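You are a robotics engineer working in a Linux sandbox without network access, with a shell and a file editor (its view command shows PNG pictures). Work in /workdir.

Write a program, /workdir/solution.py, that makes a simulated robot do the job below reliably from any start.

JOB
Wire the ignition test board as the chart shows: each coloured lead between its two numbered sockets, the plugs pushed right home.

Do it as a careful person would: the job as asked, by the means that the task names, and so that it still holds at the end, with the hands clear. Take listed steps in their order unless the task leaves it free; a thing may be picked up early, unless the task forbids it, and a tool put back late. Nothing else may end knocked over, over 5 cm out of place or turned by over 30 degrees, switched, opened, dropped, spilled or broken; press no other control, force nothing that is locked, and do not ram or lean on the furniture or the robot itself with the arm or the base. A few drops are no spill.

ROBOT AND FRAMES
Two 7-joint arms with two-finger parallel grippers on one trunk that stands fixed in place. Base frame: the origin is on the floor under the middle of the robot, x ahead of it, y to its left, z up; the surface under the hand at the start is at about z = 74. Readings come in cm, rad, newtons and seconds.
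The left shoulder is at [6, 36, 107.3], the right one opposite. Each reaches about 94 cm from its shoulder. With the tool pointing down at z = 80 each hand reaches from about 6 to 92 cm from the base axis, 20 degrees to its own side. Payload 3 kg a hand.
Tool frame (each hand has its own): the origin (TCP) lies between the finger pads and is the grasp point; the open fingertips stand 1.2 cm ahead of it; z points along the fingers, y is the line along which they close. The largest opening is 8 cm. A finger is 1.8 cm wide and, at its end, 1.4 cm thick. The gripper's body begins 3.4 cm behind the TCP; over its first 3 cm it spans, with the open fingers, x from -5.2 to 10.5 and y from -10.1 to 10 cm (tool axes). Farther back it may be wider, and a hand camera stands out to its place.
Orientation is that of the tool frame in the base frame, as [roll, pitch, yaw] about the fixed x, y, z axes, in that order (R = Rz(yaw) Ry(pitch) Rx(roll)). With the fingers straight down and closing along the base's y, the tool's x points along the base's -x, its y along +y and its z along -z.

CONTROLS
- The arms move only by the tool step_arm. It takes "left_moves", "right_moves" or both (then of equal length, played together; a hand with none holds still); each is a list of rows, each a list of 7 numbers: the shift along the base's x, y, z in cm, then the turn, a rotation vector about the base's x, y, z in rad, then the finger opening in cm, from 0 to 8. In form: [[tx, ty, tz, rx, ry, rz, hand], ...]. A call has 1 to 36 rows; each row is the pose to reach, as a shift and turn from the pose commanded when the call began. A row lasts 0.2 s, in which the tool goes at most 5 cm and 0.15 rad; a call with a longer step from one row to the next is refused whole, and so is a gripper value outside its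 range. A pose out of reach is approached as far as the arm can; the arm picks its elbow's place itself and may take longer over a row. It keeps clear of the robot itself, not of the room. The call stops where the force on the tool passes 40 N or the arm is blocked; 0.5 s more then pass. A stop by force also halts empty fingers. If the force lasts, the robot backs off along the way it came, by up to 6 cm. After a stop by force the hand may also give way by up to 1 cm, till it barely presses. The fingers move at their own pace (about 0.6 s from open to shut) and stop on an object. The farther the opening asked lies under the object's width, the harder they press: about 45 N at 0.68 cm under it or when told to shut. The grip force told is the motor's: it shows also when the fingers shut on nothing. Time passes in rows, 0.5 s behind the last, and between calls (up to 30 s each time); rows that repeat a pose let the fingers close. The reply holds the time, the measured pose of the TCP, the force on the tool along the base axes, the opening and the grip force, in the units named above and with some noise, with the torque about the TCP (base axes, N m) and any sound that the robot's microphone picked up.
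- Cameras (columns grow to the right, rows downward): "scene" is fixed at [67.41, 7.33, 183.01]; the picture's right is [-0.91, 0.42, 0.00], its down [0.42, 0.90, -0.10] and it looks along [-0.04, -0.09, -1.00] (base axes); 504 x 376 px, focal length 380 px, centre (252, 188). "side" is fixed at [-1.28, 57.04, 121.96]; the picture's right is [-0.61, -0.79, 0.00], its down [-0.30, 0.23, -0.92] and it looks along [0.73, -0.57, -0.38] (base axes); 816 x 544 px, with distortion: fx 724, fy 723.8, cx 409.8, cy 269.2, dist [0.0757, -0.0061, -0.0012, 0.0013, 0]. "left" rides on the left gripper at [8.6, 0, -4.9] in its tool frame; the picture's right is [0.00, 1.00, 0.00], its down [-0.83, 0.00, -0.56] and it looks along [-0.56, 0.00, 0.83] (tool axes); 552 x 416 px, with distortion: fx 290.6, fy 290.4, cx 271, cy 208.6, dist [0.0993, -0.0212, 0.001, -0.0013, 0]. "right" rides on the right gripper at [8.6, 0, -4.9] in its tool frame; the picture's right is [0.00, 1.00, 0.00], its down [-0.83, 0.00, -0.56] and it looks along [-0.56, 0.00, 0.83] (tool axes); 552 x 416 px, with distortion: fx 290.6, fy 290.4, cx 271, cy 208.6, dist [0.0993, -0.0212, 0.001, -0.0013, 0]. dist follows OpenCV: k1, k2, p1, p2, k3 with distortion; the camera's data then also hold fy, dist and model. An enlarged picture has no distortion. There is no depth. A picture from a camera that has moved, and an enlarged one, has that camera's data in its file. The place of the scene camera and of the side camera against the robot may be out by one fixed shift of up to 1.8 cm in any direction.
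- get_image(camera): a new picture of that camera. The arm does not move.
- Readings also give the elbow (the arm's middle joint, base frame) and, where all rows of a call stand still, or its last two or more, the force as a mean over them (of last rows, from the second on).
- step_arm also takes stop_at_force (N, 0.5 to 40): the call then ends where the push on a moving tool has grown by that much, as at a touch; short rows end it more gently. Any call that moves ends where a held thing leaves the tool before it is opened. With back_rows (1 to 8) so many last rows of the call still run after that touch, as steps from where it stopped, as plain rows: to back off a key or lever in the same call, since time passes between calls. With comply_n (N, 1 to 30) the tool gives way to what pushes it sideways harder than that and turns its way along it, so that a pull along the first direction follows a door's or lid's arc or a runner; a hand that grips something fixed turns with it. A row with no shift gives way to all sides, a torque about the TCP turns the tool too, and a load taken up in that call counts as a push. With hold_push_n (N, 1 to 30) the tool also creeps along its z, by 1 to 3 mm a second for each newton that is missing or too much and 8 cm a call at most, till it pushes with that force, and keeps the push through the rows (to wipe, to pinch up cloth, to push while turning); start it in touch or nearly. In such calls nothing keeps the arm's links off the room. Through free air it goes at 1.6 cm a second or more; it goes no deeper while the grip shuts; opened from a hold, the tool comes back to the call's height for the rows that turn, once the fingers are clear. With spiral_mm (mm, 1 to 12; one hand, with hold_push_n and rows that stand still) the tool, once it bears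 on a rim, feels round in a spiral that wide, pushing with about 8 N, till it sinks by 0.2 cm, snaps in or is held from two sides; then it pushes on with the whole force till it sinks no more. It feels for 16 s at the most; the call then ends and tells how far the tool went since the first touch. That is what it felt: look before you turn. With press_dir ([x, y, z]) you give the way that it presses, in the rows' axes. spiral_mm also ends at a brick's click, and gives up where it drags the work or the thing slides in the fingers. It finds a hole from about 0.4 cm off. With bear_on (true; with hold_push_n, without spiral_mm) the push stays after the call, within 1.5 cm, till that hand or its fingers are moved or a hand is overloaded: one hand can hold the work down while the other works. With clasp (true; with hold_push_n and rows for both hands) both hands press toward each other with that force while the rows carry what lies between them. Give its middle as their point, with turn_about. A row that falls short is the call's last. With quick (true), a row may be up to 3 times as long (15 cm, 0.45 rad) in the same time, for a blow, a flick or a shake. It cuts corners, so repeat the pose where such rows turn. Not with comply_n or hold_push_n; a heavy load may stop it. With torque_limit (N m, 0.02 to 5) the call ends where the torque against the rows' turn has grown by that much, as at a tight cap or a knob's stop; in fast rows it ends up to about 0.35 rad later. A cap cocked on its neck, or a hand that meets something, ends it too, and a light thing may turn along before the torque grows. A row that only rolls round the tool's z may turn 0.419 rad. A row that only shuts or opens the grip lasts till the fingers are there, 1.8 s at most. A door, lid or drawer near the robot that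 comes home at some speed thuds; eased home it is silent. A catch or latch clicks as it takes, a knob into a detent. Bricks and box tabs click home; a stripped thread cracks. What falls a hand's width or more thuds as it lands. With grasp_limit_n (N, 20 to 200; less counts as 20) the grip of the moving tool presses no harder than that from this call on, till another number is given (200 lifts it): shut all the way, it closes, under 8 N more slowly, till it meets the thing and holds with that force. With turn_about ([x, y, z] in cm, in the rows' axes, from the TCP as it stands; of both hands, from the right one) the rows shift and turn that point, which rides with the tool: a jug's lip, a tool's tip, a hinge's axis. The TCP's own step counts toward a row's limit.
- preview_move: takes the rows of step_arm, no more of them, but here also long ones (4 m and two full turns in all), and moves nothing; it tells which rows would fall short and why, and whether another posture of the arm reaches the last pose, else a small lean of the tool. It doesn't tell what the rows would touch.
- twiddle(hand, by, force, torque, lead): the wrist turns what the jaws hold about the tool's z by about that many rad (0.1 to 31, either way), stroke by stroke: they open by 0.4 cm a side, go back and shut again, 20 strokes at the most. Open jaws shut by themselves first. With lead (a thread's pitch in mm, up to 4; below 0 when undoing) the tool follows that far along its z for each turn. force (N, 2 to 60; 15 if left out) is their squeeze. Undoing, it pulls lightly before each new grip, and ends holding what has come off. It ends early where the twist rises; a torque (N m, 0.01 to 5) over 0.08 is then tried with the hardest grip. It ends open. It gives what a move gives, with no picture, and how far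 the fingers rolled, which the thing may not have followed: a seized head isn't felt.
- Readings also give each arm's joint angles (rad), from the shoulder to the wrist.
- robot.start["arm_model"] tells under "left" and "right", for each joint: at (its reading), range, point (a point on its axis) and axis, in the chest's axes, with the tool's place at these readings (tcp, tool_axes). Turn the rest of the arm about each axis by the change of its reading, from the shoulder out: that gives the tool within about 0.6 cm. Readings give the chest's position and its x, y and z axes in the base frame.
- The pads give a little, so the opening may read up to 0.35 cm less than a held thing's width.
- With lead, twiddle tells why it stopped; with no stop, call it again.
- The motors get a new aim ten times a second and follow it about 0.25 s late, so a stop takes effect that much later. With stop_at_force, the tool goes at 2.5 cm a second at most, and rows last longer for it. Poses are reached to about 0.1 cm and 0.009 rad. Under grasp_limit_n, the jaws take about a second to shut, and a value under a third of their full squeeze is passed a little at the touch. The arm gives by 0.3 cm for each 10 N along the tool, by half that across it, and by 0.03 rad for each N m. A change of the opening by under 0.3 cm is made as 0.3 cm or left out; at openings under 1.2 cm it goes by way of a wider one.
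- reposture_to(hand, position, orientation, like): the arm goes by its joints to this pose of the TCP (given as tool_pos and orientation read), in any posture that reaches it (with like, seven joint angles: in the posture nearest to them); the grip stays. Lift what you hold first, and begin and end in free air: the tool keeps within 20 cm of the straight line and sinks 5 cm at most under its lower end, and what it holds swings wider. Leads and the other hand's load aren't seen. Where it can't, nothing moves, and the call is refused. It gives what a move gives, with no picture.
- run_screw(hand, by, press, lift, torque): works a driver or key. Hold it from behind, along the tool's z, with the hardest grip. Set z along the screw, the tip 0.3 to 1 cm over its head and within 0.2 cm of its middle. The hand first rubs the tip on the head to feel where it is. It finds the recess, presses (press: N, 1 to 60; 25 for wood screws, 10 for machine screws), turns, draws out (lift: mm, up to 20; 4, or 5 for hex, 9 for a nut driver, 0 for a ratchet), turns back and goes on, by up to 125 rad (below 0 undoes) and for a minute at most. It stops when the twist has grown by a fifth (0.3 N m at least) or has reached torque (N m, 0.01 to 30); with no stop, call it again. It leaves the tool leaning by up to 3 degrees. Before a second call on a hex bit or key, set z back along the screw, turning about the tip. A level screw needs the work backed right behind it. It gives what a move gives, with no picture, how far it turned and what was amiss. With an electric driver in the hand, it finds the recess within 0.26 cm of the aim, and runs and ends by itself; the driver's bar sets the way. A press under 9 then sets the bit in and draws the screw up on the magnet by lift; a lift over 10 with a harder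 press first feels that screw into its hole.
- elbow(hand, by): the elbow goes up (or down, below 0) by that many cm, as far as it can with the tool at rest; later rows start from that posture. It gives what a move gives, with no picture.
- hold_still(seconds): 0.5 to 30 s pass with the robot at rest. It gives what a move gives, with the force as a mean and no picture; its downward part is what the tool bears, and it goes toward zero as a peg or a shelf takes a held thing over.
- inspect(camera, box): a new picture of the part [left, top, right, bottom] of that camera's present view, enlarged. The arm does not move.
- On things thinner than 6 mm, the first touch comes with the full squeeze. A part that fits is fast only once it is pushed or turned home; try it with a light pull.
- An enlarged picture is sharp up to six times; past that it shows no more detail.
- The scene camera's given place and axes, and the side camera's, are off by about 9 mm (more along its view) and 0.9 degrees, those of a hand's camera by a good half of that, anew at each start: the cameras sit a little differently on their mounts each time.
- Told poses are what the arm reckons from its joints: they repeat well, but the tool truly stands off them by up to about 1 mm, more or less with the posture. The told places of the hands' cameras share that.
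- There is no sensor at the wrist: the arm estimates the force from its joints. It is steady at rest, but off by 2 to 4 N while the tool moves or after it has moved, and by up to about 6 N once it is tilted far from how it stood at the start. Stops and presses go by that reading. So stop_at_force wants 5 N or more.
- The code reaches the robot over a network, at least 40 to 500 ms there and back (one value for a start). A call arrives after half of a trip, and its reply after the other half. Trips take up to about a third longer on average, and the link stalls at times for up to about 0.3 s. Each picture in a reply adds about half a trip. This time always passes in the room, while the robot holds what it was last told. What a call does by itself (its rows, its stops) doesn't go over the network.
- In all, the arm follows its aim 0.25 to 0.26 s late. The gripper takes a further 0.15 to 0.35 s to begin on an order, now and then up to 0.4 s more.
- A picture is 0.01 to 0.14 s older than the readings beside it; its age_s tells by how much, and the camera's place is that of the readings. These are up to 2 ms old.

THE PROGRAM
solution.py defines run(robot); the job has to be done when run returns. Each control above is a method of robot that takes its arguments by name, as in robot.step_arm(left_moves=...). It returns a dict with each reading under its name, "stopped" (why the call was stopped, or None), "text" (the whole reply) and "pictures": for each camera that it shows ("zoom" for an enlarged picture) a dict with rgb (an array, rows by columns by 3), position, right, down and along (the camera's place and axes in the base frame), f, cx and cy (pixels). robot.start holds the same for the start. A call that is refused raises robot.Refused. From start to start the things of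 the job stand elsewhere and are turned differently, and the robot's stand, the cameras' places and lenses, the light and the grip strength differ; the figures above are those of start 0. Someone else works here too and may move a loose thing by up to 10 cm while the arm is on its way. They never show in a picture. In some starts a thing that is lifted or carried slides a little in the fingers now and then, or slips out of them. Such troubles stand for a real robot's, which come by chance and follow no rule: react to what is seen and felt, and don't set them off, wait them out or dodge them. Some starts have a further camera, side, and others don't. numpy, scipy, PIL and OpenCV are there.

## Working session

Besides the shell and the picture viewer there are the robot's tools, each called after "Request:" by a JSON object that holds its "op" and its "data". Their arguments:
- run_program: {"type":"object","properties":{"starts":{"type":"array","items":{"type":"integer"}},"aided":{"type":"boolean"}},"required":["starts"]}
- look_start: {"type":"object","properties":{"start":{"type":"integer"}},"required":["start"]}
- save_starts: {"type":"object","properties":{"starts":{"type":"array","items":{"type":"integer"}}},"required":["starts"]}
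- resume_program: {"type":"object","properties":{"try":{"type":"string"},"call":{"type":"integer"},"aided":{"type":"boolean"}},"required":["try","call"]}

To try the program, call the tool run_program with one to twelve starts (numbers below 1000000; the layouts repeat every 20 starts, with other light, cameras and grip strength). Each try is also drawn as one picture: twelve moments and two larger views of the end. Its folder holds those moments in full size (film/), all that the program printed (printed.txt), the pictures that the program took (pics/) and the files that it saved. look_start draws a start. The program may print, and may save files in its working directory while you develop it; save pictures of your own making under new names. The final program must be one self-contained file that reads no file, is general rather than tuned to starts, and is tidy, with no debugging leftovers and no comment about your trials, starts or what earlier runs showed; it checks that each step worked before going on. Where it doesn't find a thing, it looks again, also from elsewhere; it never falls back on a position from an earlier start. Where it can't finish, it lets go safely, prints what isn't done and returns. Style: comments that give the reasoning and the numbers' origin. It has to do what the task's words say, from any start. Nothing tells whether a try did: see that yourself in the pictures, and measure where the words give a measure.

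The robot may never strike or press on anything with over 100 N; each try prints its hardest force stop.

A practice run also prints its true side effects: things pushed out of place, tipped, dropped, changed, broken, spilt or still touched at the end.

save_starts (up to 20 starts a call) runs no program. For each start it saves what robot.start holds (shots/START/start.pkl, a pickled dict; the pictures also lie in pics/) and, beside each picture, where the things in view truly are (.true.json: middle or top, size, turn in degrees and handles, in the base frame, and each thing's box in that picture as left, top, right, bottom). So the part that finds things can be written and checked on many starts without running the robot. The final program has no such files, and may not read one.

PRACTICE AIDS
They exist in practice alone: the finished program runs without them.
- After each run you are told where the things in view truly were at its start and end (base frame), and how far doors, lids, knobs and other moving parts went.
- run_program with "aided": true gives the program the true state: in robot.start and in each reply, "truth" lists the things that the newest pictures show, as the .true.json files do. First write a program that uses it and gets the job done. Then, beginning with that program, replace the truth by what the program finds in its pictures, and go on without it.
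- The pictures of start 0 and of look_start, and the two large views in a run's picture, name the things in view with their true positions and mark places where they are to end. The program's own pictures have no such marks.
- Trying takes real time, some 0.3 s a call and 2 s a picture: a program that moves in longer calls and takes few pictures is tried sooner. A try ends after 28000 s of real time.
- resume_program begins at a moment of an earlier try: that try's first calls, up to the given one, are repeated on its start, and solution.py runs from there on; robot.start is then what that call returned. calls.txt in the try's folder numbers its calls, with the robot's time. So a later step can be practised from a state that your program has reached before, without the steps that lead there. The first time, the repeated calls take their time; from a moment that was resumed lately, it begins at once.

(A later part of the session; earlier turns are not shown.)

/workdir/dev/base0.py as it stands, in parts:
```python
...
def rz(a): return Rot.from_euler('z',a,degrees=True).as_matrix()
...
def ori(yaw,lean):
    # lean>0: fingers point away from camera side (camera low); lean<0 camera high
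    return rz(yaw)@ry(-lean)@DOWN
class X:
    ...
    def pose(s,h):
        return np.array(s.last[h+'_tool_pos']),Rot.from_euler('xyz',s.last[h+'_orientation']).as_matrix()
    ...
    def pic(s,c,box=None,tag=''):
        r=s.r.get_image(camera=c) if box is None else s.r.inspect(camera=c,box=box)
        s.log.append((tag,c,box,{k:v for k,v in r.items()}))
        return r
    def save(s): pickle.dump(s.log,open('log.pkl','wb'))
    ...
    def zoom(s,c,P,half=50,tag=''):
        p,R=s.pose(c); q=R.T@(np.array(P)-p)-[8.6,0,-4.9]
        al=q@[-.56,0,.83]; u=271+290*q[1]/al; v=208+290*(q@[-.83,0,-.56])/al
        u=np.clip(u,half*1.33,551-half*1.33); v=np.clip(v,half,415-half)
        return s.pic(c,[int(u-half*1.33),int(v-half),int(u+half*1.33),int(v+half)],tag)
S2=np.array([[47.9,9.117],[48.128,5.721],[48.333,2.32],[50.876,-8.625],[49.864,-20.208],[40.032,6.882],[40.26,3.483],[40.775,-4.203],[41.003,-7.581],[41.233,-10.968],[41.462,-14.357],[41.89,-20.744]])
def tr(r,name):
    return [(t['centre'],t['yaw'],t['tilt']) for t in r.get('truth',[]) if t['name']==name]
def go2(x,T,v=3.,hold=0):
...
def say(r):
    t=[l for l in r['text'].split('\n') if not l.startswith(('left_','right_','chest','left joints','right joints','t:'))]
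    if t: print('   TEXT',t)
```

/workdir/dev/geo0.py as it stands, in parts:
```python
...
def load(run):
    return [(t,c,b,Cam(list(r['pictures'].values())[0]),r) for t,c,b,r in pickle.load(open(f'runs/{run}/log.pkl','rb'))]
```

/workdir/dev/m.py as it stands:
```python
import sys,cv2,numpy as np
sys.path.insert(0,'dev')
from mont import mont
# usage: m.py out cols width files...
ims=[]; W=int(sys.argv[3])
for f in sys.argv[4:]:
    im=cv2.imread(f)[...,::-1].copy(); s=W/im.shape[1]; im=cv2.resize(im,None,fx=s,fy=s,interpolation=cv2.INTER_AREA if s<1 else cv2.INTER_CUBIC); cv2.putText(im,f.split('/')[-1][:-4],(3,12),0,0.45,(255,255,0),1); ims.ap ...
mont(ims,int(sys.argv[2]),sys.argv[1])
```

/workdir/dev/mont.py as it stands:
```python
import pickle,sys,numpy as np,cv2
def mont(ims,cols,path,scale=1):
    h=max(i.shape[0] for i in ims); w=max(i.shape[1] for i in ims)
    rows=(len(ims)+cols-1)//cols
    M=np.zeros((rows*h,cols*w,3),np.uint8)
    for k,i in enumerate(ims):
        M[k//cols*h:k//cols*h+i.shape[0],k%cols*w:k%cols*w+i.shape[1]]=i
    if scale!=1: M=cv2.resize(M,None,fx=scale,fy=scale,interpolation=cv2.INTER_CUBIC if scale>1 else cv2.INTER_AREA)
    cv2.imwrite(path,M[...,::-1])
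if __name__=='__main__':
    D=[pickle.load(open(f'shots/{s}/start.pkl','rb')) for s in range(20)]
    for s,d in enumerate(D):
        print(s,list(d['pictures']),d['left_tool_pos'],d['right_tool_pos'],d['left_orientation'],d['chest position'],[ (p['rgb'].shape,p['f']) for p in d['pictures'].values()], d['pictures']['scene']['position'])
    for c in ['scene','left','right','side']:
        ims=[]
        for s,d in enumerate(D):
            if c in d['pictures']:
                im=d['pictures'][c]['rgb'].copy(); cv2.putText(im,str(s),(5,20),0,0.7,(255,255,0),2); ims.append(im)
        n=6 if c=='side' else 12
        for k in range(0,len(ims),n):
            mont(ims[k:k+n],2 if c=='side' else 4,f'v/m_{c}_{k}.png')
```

View /workdir/v/a.png

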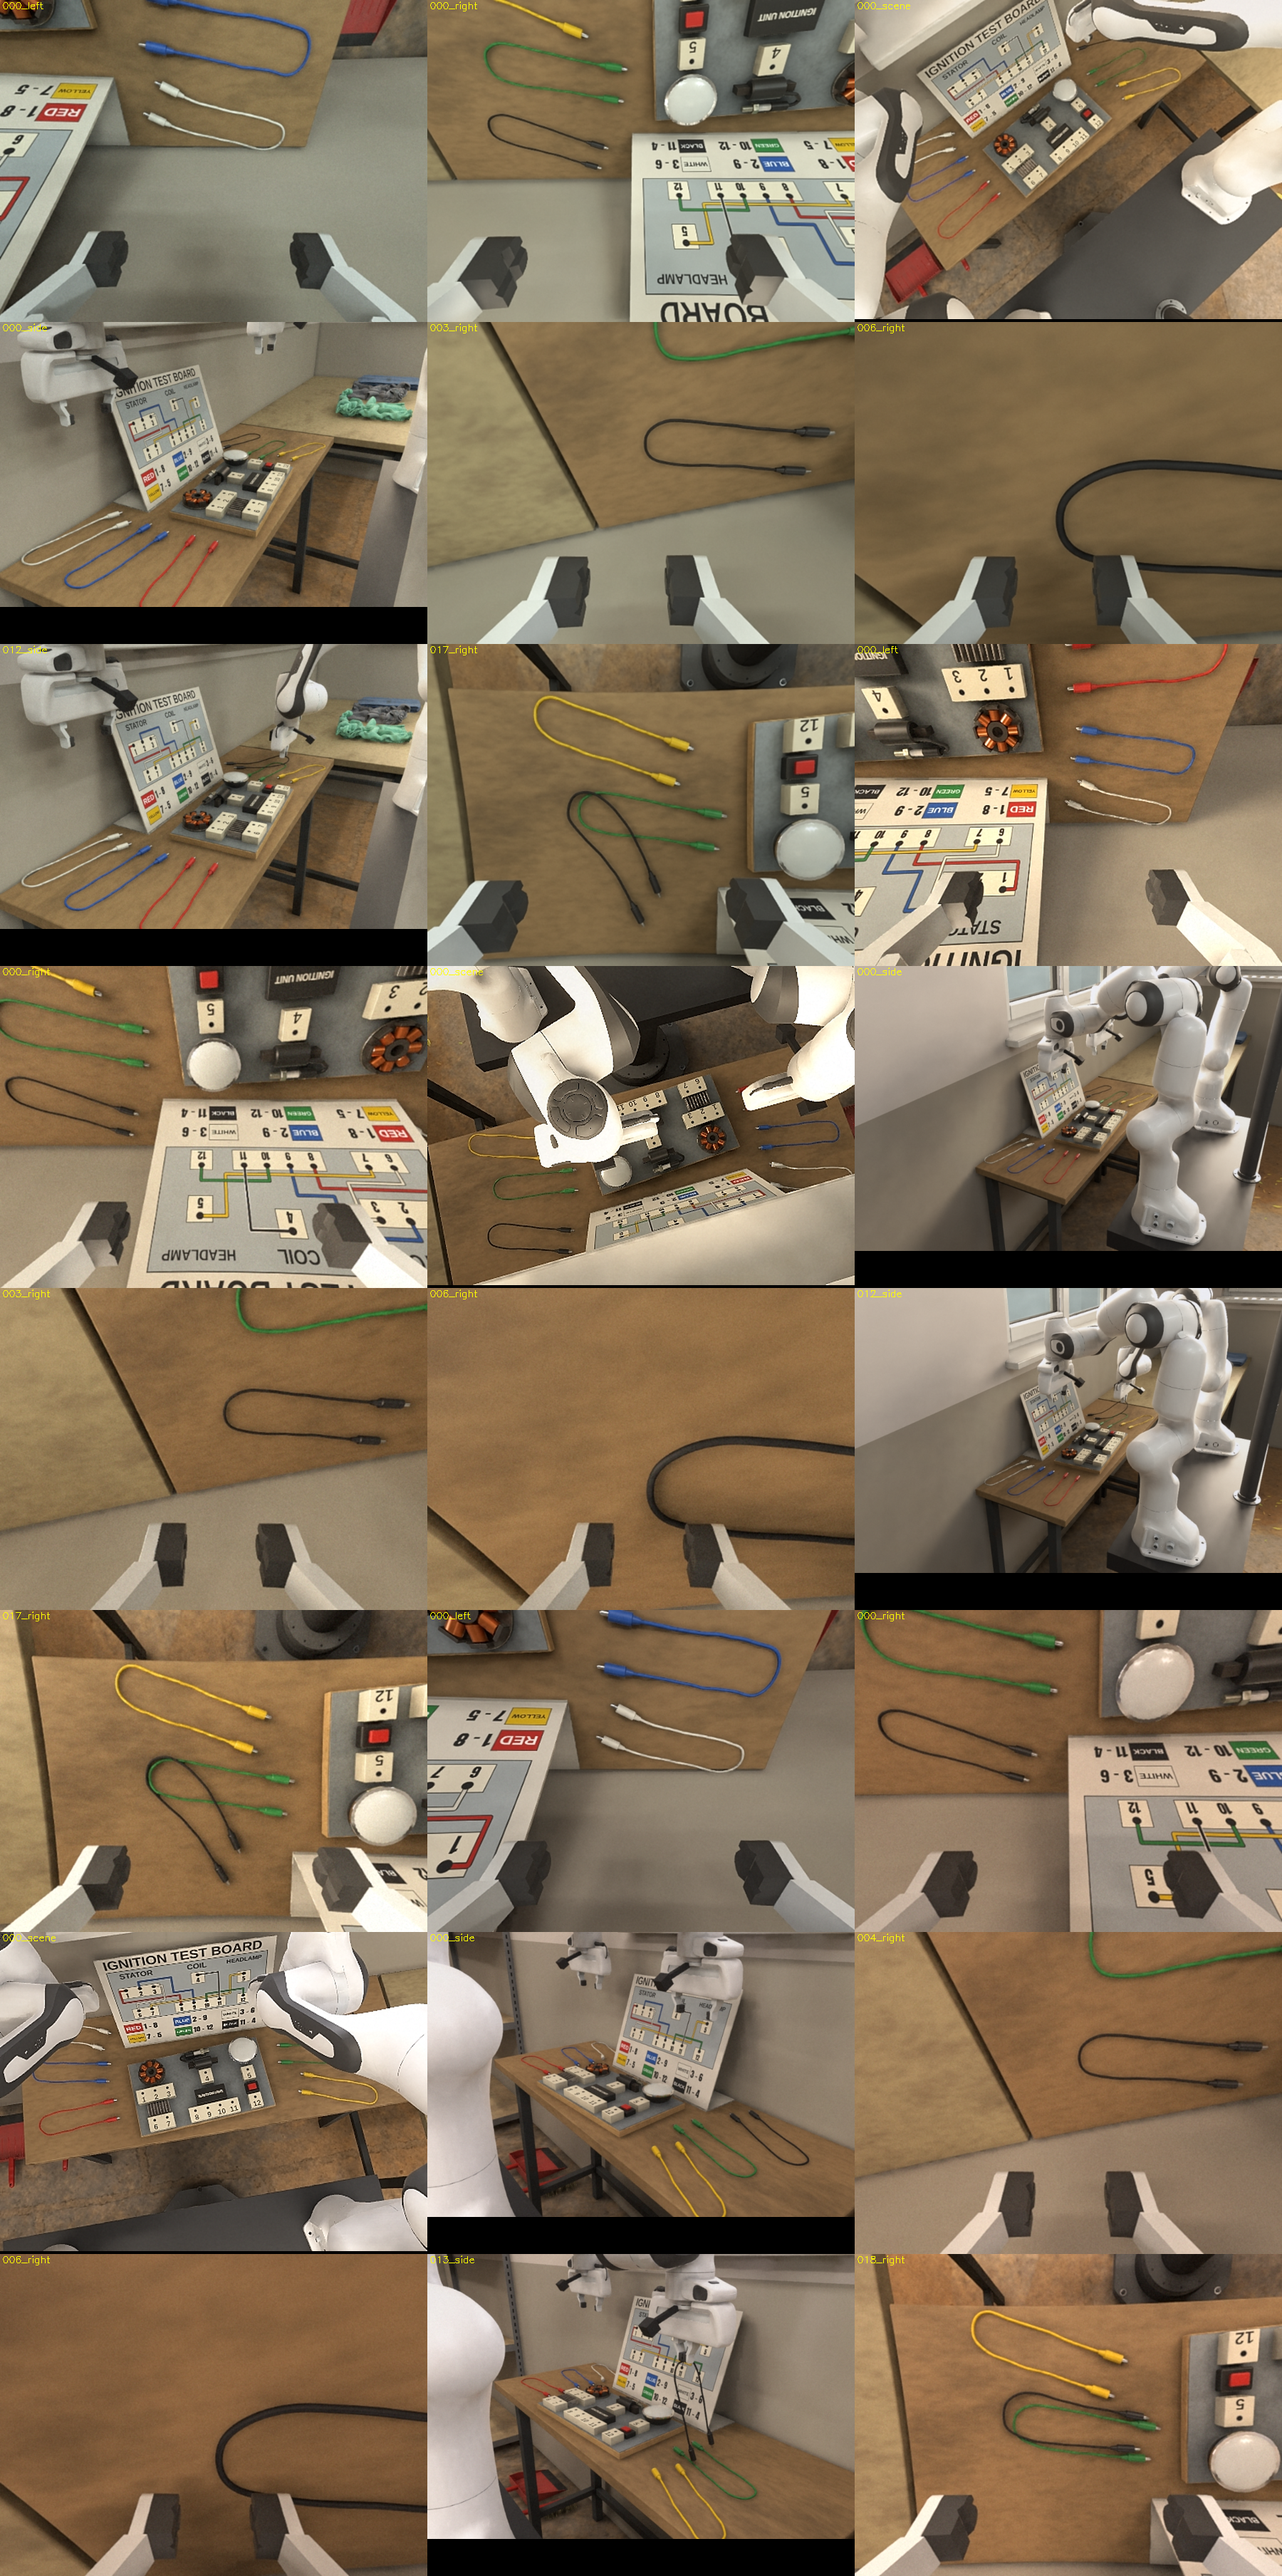

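View /workdir/start0/pics/000_side.png

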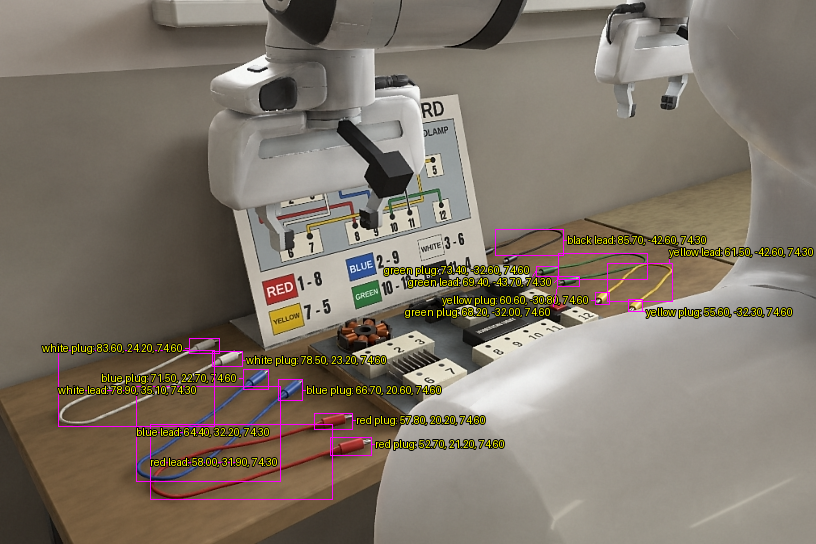

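```bash
cd /workdir && ls runs/003_start2/pics/*.png | xargs -n1 basename | tr '\n' ' '; echo; ls runs/006_start2/pics/*.png | xargs -n1 basename | tr '\n' ' '; echo; python3 - <<'E'
import sys; sys.path.insert(0,'dev')
from geo0 import *
L=load('003_start2')
for i,(t,c,b,cam,r) in enumerate(L): print(i,t,c,b,np.round(cam.t,1),np.round(cam.R[:,2],2))
E
python3 - <<'E'
import pickle
s=pickle.load(open('/workdir/shots/0/start.pkl','rb'))
print(s.keys()); print(s['arm_model']['left'])
E
```

```text
000_left.png 000_right.png 000_scene.png 000_side.png 005_right.png 006_zoom.png 008_right.png 009_zoom.png 012_zoom.png 014_right.png 018_left.png 020_left.png 023_left.png 025_left.png 028_left.png 030_left.png 033_left.png 036_left.png 037_zoom.png 043_right.png 045_right.png 047_right.png 050_right.png 052_right.png 054_right.png 057_right.png 059_right.png 062_right.png 064_right.png 
000_left.png 000_right.png 000_scene.png 000_side.png 009_right.png 010_side.png 013_zoom.png 015_zoom.png 020_left.png 021_side.png 026_right.png 032_zoom.png 033_left.png 034_side.png 039_right.png 040_side.png 
0 hand right None [ 40.  -23.9  95.7] [-0.  1.  0.]
1 hand right [186, 130, 356, 258] [ 40.  -23.9  95.7] [-0.  1. -0.]
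2 hand right None [ 40.  -23.9  95.7] [-0.  1. -0.]
3 hand right [186, 130, 356, 258] [ 40.  -23.9  95.7] [-0.  1. -0.]
4 hand right [186, 130, 356, 258] [ 40.  -23.9  95.7] [-0.  1. -0.]
5 hand right None [ 40.  -23.9  95.7] [-0.  1. -0.]
6 board left None [ 49.4  -5.1 108.1] [ 0.16  0.   -0.99]
7 board left None [36.4 -5.1 96.9] [ 0.56 -0.01 -0.83]
8 board left None [41.8 -0.5 98.4] [ 0.29  0.29 -0.91]
9 board left None [ 41.6  -9.6 101.3] [ 0.29 -0.29 -0.91]
10 board left None [47.1  2.9 98.6] [ 0.07 -0.   -1.  ]
11 board left None [ 47.  -18.1  98.5] [ 0.07 -0.   -1.  ]
12 board left None [ 44.2 -13.  108.6] [ 0.01  0.07 -1.  ]
13 plug left None [46.  19.5 89.8] [ 0.01  0.01 -1.  ]
14 plug left [171, 130, 371, 280] [46.  19.5 89.8] [ 0.01  0.01 -1.  ]
15 board right None [ 49.3  -4.9 108.1] [ 0.16 -0.   -0.99]
16 board right None [36.4 -5.  97. ] [ 0.56  0.   -0.83]
17 board right None [41.8 -0.4 98.5] [ 0.28  0.29 -0.91]
18 board right None [ 41.5  -9.6 101.4] [ 0.29 -0.29 -0.91]
19 board right None [47.   3.1 98.6] [ 0.07 -0.01 -1.  ]
20 board right None [ 47.  -17.9  98.6] [ 0.08 -0.   -1.  ]
21 board right None [ 44.2  -3.1 108.6] [ 0.01 -0.07 -1.  ]
22 chart right None [35.2 -8.  95. ] [ 0.9   0.   -0.43]
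23 chart right None [35.7 -7.9 91.6] [ 0.99 -0.   -0.11]
24 chart right None [ 35.2 -30.  100. ] [ 0.9   0.01 -0.43]
dict_keys(['stopped', 'text', 't', 'left_tool_pos', 'left_orientation', 'left_contact_force', 'left_wrist_torque', 'left_width', 'left_grasp_force', 'left_joint angles', 'left_elbow', 'right_tool_pos', 'right_orientation', 'right_contact_force', 'right_wrist_torque', 'right_width', 'right_grasp_force', 'right_joint angles', 'right_elbow', 'chest position', 'chest axes', 'pictures', 'arm_model'])
{'at': [0.17855, -0.13125, 0.0857, 2.41274, 0.01484, 0.85975, 0.25395], 'range': [[-2.86234, 2.86234], [-1.72788, 1.72788], [-2.86234, 2.86234], [0.10472, 3.03687], [-2.86234, 2.86234], [-0.57596, 3.12414], [-3.64774, 2.07694]], 'point': [[6.0, 36.0, 0.0], [6.0, 36.0, 0.0], [1.93, 36.73, 31.33], [9.83, 34.59, 32.4], [43.16, 25.81, 13.59], [43.16, 25.81, 13.59], [51.68, 23.6, 2.88]], 'axis': [[0.0, 0.0, -1.0], [0.1776, 0.9841, 0.0], [0.1288, -0.0232, -0.9914], [0.2605, 0.9654, 0.0112], [-0.7333, 0.1903, 0.6528], [0.2512, 0.9679, 0.0], [0.0003, 0.0, 1.0]], 'slides': [False, False, False, False, False, False, False], 'tcp': [51.68, 23.6, -7.12], 'tool_axes': [[-1.0, -0.0001, 0.0003], [-0.0001, 1.0, 0.0], [-0.0003, 0.0, -1.0]]}
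```

```bash
cd /workdir && P=runs/003_start2/pics; Q=runs/006_start2/pics; python3 dev/m.py v/a.png 3 552 $P/018_left.png $P/020_left.png $P/028_left.png $P/059_right.png $P/062_right.png $P/064_right.png $Q/009_right.png $Q/013_zoom.png $Q/015_zoom.png $Q/020_left.png $Q/032_zoom.png $Q/033_left.png
```

```text
(no output)
```

View /workdir/v/a.png

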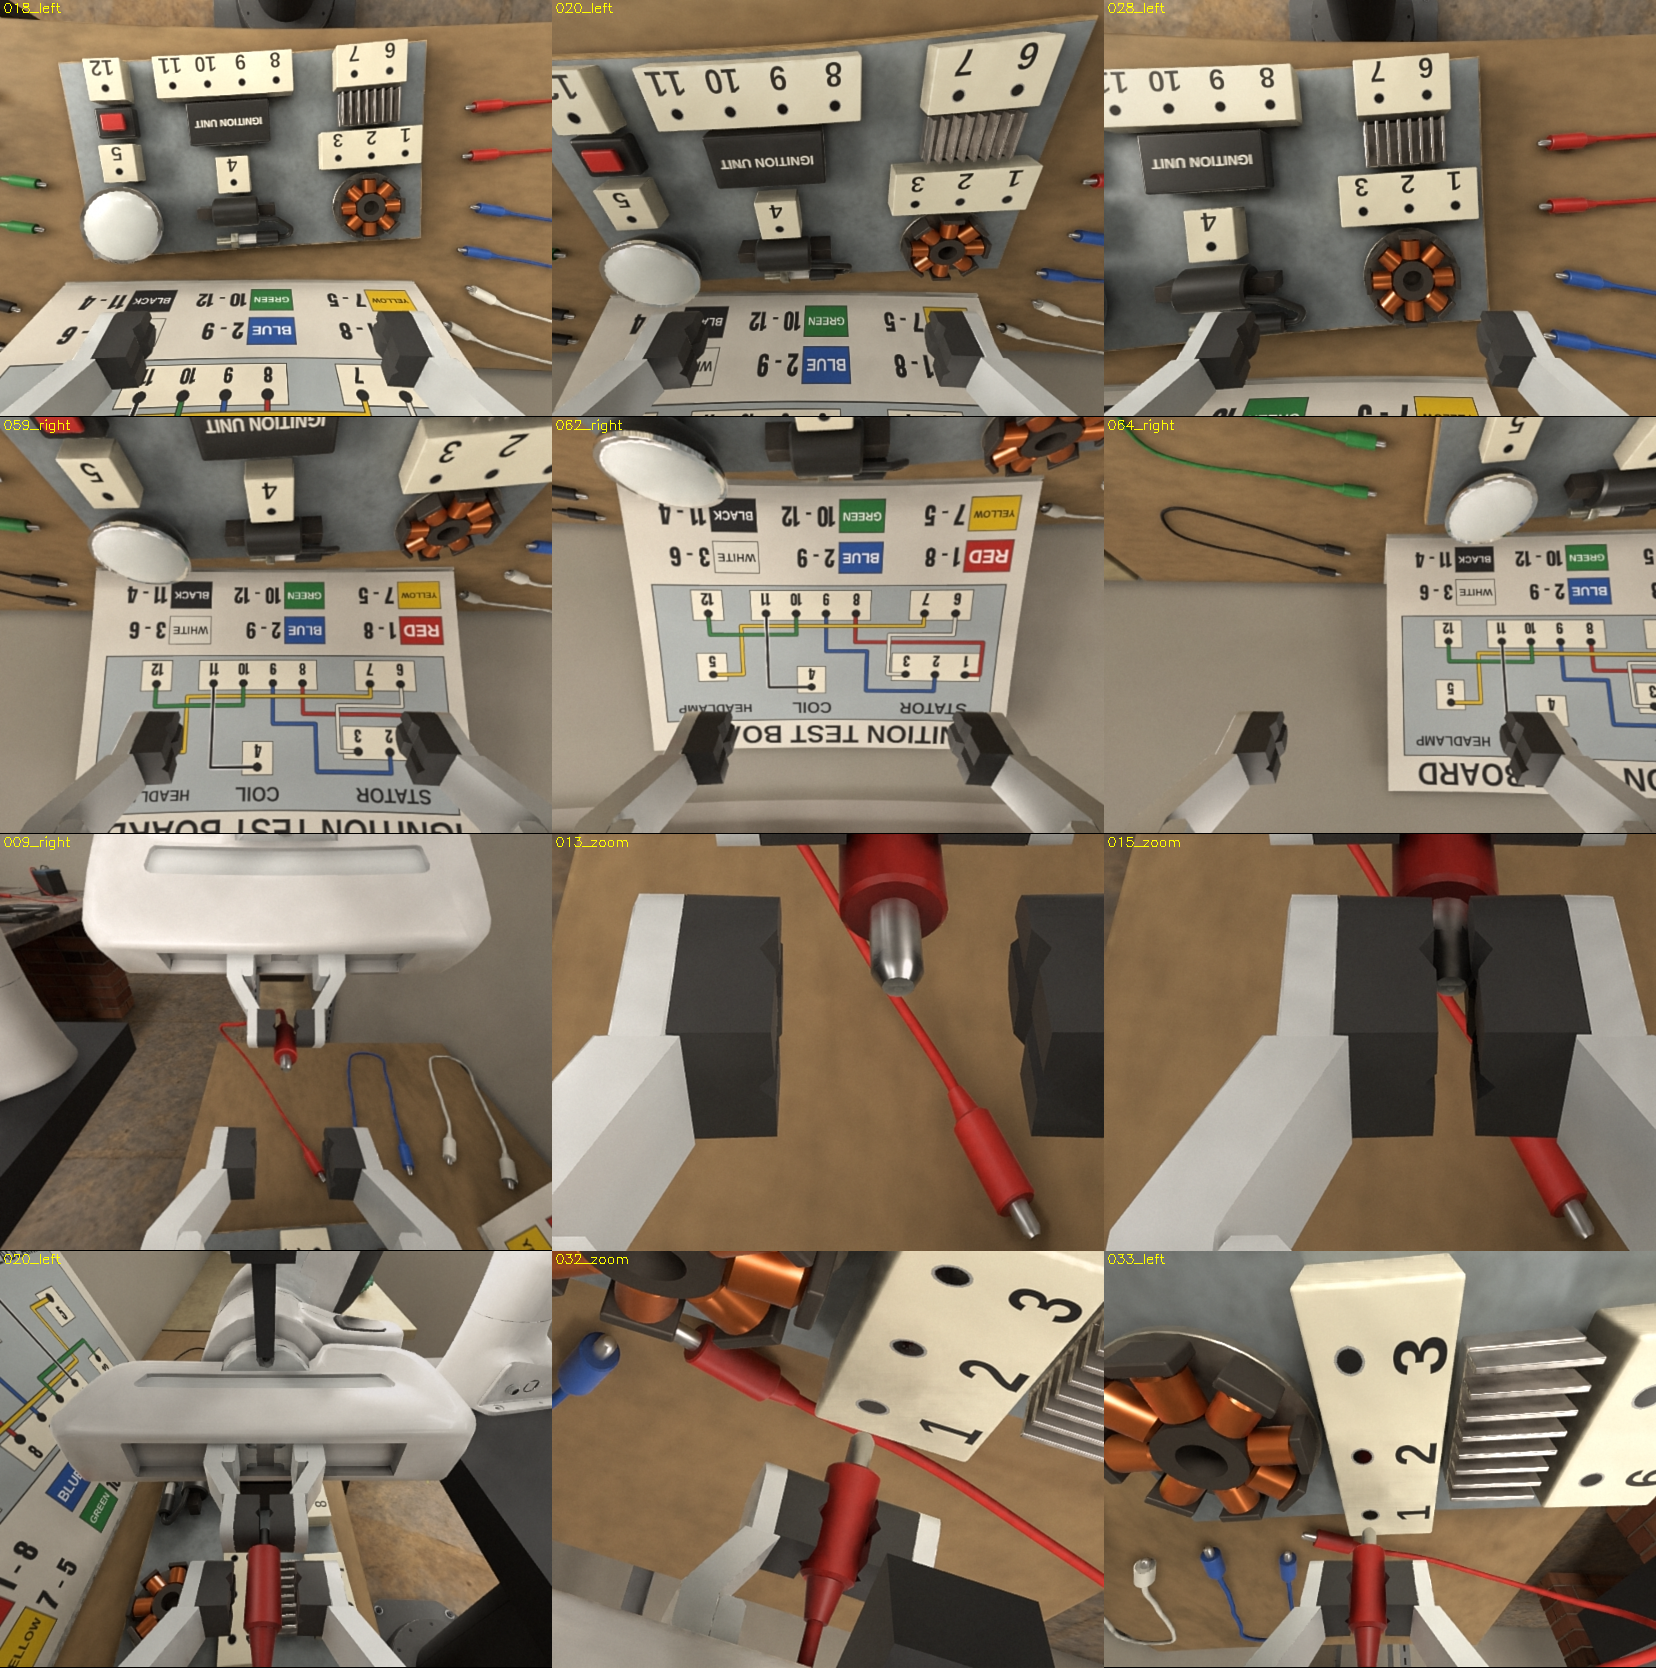

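```bash
cd /workdir && python3 - <<'E'
import json,glob
seen=set()
for f in sorted(glob.glob('shots/2/pics/*.true.json')):
    d=json.load(open(f))
    d=d if isinstance(d,list) else d.get('things',d)
    for t in d:
        k=(t['name'],tuple(t['centre']))
        if k not in seen and 'plug' in t['name']: seen.add(k); print({a:b for a,b in t.items() if a!='box'})
E
cat runs/007_start2/printed.txt | head -20
```

```text
{'name': 'red plug', 'centre': [42.8, 18.7, 74.6], 'size': [1.2, 1.2, 4.5], 'yaw': -177.0, 'tilt': 90, 'foot_top_z': [74.0, 75.2]}
{'name': 'red plug', 'centre': [48.0, 19.1, 74.6], 'size': [1.2, 1.2, 4.5], 'yaw': 4.0, 'tilt': 90, 'foot_top_z': [74.0, 75.2]}
{'name': 'blue plug', 'centre': [54.2, 20.5, 74.6], 'size': [1.2, 1.2, 4.5], 'yaw': 170.0, 'tilt': 90, 'foot_top_z': [74.0, 75.2]}
{'name': 'blue plug', 'centre': [59.3, 19.6, 74.6], 'size': [1.2, 1.2, 4.5], 'yaw': 170.0, 'tilt': 90, 'foot_top_z': [74.0, 75.2]}
{'name': 'white plug', 'centre': [64.5, 20.7, 74.6], 'size': [1.2, 1.2, 4.5], 'yaw': 153.0, 'tilt': 90, 'foot_top_z': [74.0, 75.2]}
{'name': 'white plug', 'centre': [69.2, 18.3, 74.6], 'size': [1.2, 1.2, 4.5], 'yaw': -27.0, 'tilt': 90, 'foot_top_z': [74.0, 75.2]}
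{'name': 'yellow plug', 'centre': [41.5, -35.6, 74.6], 'size': [1.2, 1.2, 4.5], 'yaw': 160.0, 'tilt': 90, 'foot_top_z': [74.0, 75.2]}
{'name': 'yellow plug', 'centre': [46.4, -37.3, 74.6], 'size': [1.2, 1.2, 4.5], 'yaw': -19.0, 'tilt': 90, 'foot_top_z': [74.0, 75.2]}
{'name': 'green plug', 'centre': [51.2, -31.7, 74.6], 'size': [1.2, 1.2, 4.5], 'yaw': 171.0, 'tilt': 90, 'foot_top_z': [74.0, 75.2]}
{'name': 'green plug', 'centre': [56.3, -32.5, 74.6], 'size': [1.2, 1.2, 4.5], 'yaw': -9.0, 'tilt': 90, 'foot_top_z': [74.0, 75.2]}
left [42.79 18.9  90.  ] [42.76, 18.87, 90.0] [0.117, -0.103, 0.33, 2.704, 0.059, 0.539, 1.794] [10.21, 32.81, 139.5]
right [ 45 -15  95] [45.05, -14.97, 95.07] [0.164, 0.216, -0.155, 2.569, 1.593, 1.595, 0.36] [20.79, -34.81, 136.41]
1.09
axis [-1.57009246e-16 -7.07106781e-01  7.07106781e-01] cornerdir [-1.88737914e-16  8.50000000e-01 -5.50000000e-01]
left [45.   19.22 93.76] [45.09, 19.21, 93.75] [0.258, -0.11, -0.068, 2.651, 1.171, 0.848, 0.836] [10.7, 35.32, 139.59]
right [45. 11. 97.] [44.97, 11.05, 97.11] [0.471, 0.335, 0.175, 2.293, 2.119, 1.229, 0.401] [21.51, -26.49, 134.49]
[([45.1, 18.6, 93.4], 76.0, 137), ([48.8, 18.8, 74.6], 5.0, 90)] [45. 17. 95.]
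0.41
left [45.   19.85 95.03] [44.98, 19.87, 95.13] [0.133, 0.108, -0.213, 2.597, 1.435, 1.464, 0.433] [17.6, 36.21, 137.8]
right [45.08 16.77 95.69] [45.05, 16.77, 95.71] [0.784, 0.333, 0.148, 2.059, 1.374, 0.408, 1.267] [17.92, -22.39, 134.51]
[([45.0, 17.1, 92.7], 79.0, 179), ([51.6, 17.2, 74.6], 62.0, 90)]
0.0
[([47.9, 14.7, 74.6], -85.0, 90), ([51.2, 16.8, 74.6], -102.0, 90)]
(0.4, 0) tip [ 0.39 -0.02 -1.48] [-0.4, 0.4, 5.9] False  [([47.9, 14.7, 74.6], -85.0, 90)]
(0.3, 0) tip [ 0.27 -0.03 -1.47] [0.2, -1.7, 0.1] False stopped in row 8 (left hand): the force on the tool passed its limit at 40 N (the readings are from after the stop); the commanded pose is now the mea [([47.9, 14.7, 74.6], -85.0, 90)]
(0.2, 0) tip [ 0.2   0.02 -1.49] [-0.4, 0.1, 4.5] False  [([47.9, 14.7, 74.6], -85.0, 90)]
(0.1, 0) tip [ 0.09 -0.06 -1.47] [0.4, 1.0, 4.0] False  [([47.9, 14.7, 74.6], -85.0, 90)]
```

```bash
cd /workdir && cat dev/base0.py > solution.py && cat >> solution.py <<'E'
def run(robot):
    x=X(robot); var=int(os.getcwd().split('start')[-1])//20
    _go=x.go
    def go(*a,**k):
        r=_go(*a,show=False,**k)
        if 'out of reach' in r['text'] or r['stopped']: print('  !!',a[0],np.round(a[1],1) if len(a)>1 else '',[l[:200] for l in r['text'].split('\n') if 'reach' in l],(r['stopped'] or '')[:100])
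        return r
    x.go=go
    name,c,yw,sock=[('red',[42.8,18.7],3,0),('red',[42.8,18.7],3,0),('red',[48,19.1],4,7),('blue',[54.2,20.5],-10,1),('yellow',[46.4,-37.3],-19,4),('green',[51.2,-31.7],-9,11),('red',[42.8,18.7],3,0),('blue',[59.3,19.6],-10,8)][var]
    sg=1 if c[1]>0 else -1; A,B=('left','right')[::sg]
    c=np.r_[c,74.6]; yaw=-90*sg+yw; R=ori(yaw,0); a=-R[:,0]
    def T(r): 
        p=x.pose(A)[0]; L=sorted(tr(r,name+' plug'),key=lambda t:np.linalg.norm(t[0]-p)); return L
    V=np.array([47,-7.6+sg*25,94.]); d=np.array([0,-sg,0.]); RB=ori(90*sg,-90)
    go2(x,{'left':([40,30,103],ori(0,0),8),'right':([40,-35,103],ori(0,0),8)})
    g=c-0.2*a
    go2(x,{A:([*g[:2],86],R,3),B:(V+d*12,RB,2.5)})
    x.pic(A,tag='hover')
    x.go(A,[*g[:2],77],R,v=2); x.pic(A,tag='low')
    x.go(A,[*g[:2],75.3],R)
    x.go(A,g=0,hold=1); print(x.last[A+'_width'])
    p,R1=x.pose(A); tip=R1.T@(c+2.25*a-p); print('tip',tip)
    x.go(A,p+[0,0,6],v=2)
    RA=ori(-90*sg,0)
    x.go(A,V-RA@tip,RA,v=2.5); x.go(A,V-RA@tip,RA)
    L=T(x.zoom(A,V-d*2,70,'pre')); print('pre',L,V-2.25*d)
    x.go(B,V+d*6+[-8,0,-3],rz(-35*sg)@RB); x.zoom(B,V-d*1.5,60,'pre')
    x.go(B,V+d*4,RB); L=T(x.zoom(B,V-d*1.5,60,'pre')); print(L)
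    V=np.array(L[0][0])+2.25*d
    x.go(B,V+d*.45,RB,v=1); x.go(B,V+d*.45,RB); x.pic('side'); x.pic(B,tag='vice')
    x.go(B,g=0,hold=1); print('B',x.last[B+'_width'],x.last[B+'_contact_force'],x.last[A+'_contact_force'])
    x.go(A,g=2.2,hold=1)
    if var<6:
        beta=-15
        RA=ori(-90*sg,90+beta)
    else:
        beta=15
        x.go(A,V-d*5+[0,0,6],ori(-90*sg,30),g=3.5)
        x.go(A,V-d*6+[0,0,5],ori(-90*sg,45)@rz(-90*sg)); x.go(A,V-d*6+[0,0,5],ori(90*sg,-45))
        x.pic(A,tag='re'); x.pic('side')
        x.go(A,V-d*3.2,ori(90*sg,-60))
        RA=ori(90*sg,-90+beta)
    ax=np.array([np.sin(np.radians(beta)),0,np.cos(np.radians(beta))]); tip=ax*2.7+[0,0,.25]
    x.go(A,V-RA@tip,RA); x.go(A,V-RA@tip,RA); print('q',x.last[A+'_joint angles'],x.last[B+'_joint angles'],x.last[A+'_elbow'],x.last[B+'_elbow'])
    print('caged',T(x.pic(A,tag='caged')),V-2.25*d); x.pic('side')
    x.go(A,g=0,hold=1); print('A',x.last[A+'_width'])
    x.go(B,g=2.5,hold=1)
    x.go(B,V+d*4,RB); print('post',T(x.zoom(B,V-d*1.5,60,'post')))
    x.go(B,V+d*6+[-8,0,-3],rz(-35*sg)@RB); x.zoom(B,V-d*1.5,60,'post')
    x.zoom(A,V-d*1.5,70,'post')
    x.go(B,[40,-7.6-sg*25,103],ori(0,0))
    err=10 if var==3 else 0
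    R2=ori(-60*sg if var<6 else 30*sg,beta+err); S=np.r_[S2[sock],77.9]
    x.go(A,S+[0,0,10]-R2@tip,R2,v=2.5)
    x.go(A,S+[0,0,2]-R2@tip,R2,v=2.5); print('hover',T(x.pic(A,tag='sock')),S+[0,0,4.25]); x.pic('side')
    def rep(r,t):
        p,R1=x.pose(A); print(t,'tip',np.round(p+R1@tip-S,2),r[A+'_contact_force'],'snap' in r['text'],T(x.pic(A))[:1],S[:2])
    def pull():
        p,R1=x.pose(A)
        for k in range(1,9):
            r=x.go(A,p+[0,0,.25*k],R1,hold=1); print('  pull',round(r[A+'_tool_pos'][2]-p[2],2),r[A+'_contact_force'][2],'heard' in r['text'],end='')
        print(); rep(r,'pulled')
    offs=[[(.35,0),(.25,0),(.15,0),(0,0)],[(0,.4),(0,.3),(0,.2),(0,.1)],[(.25,.2)],[(0,0)],[(-.45,0)],[(0,.6)],[(.2,.2),(-.2,-.2),(.15,-.15),(0,0)],[(0,0)]][var]
    for off in offs:
        o=np.r_[off,0]
        x.go(A,S+o+[0,0,.5]-R2@tip,R2,v=1.5); x.go(A,S+o+[0,0,.3]-R2@tip,R2,v=1.5); t0=x.last['t']
        if var in(2,4,5,7):
            r=x.go(A,n=5,hold_push_n=20,spiral_mm=5,press_dir=[0,0,-1]); say(r); print(r['t']-t0)
        else: r=x.go(A,S+o+[0,0,-1.6]-R2@tip,R2,n=8,stop_at_force=20)
        rep(r,off)
        if 'snap' in r['text'] and var in (0,1,6,3): pull()
    if var in (0,1,6,3):
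        x.go(A,S+[0,0,.3]-R2@tip,R2,v=1.5); r=x.go(A,S+[0,0,-1.6]-R2@tip,R2,n=8,stop_at_force=20); rep(r,'final')
    x.go(A,g=1.8,hold=1); p,R1=x.pose(A); x.go(A,p+[0,0,14],R1,v=2); 
    x.go(A,[42,-7.6+sg*15,100],ori(0,-20),g=8); print('end',T(x.pic(A,tag='end')))
    x.save()
E
```

```text
(no output)
```

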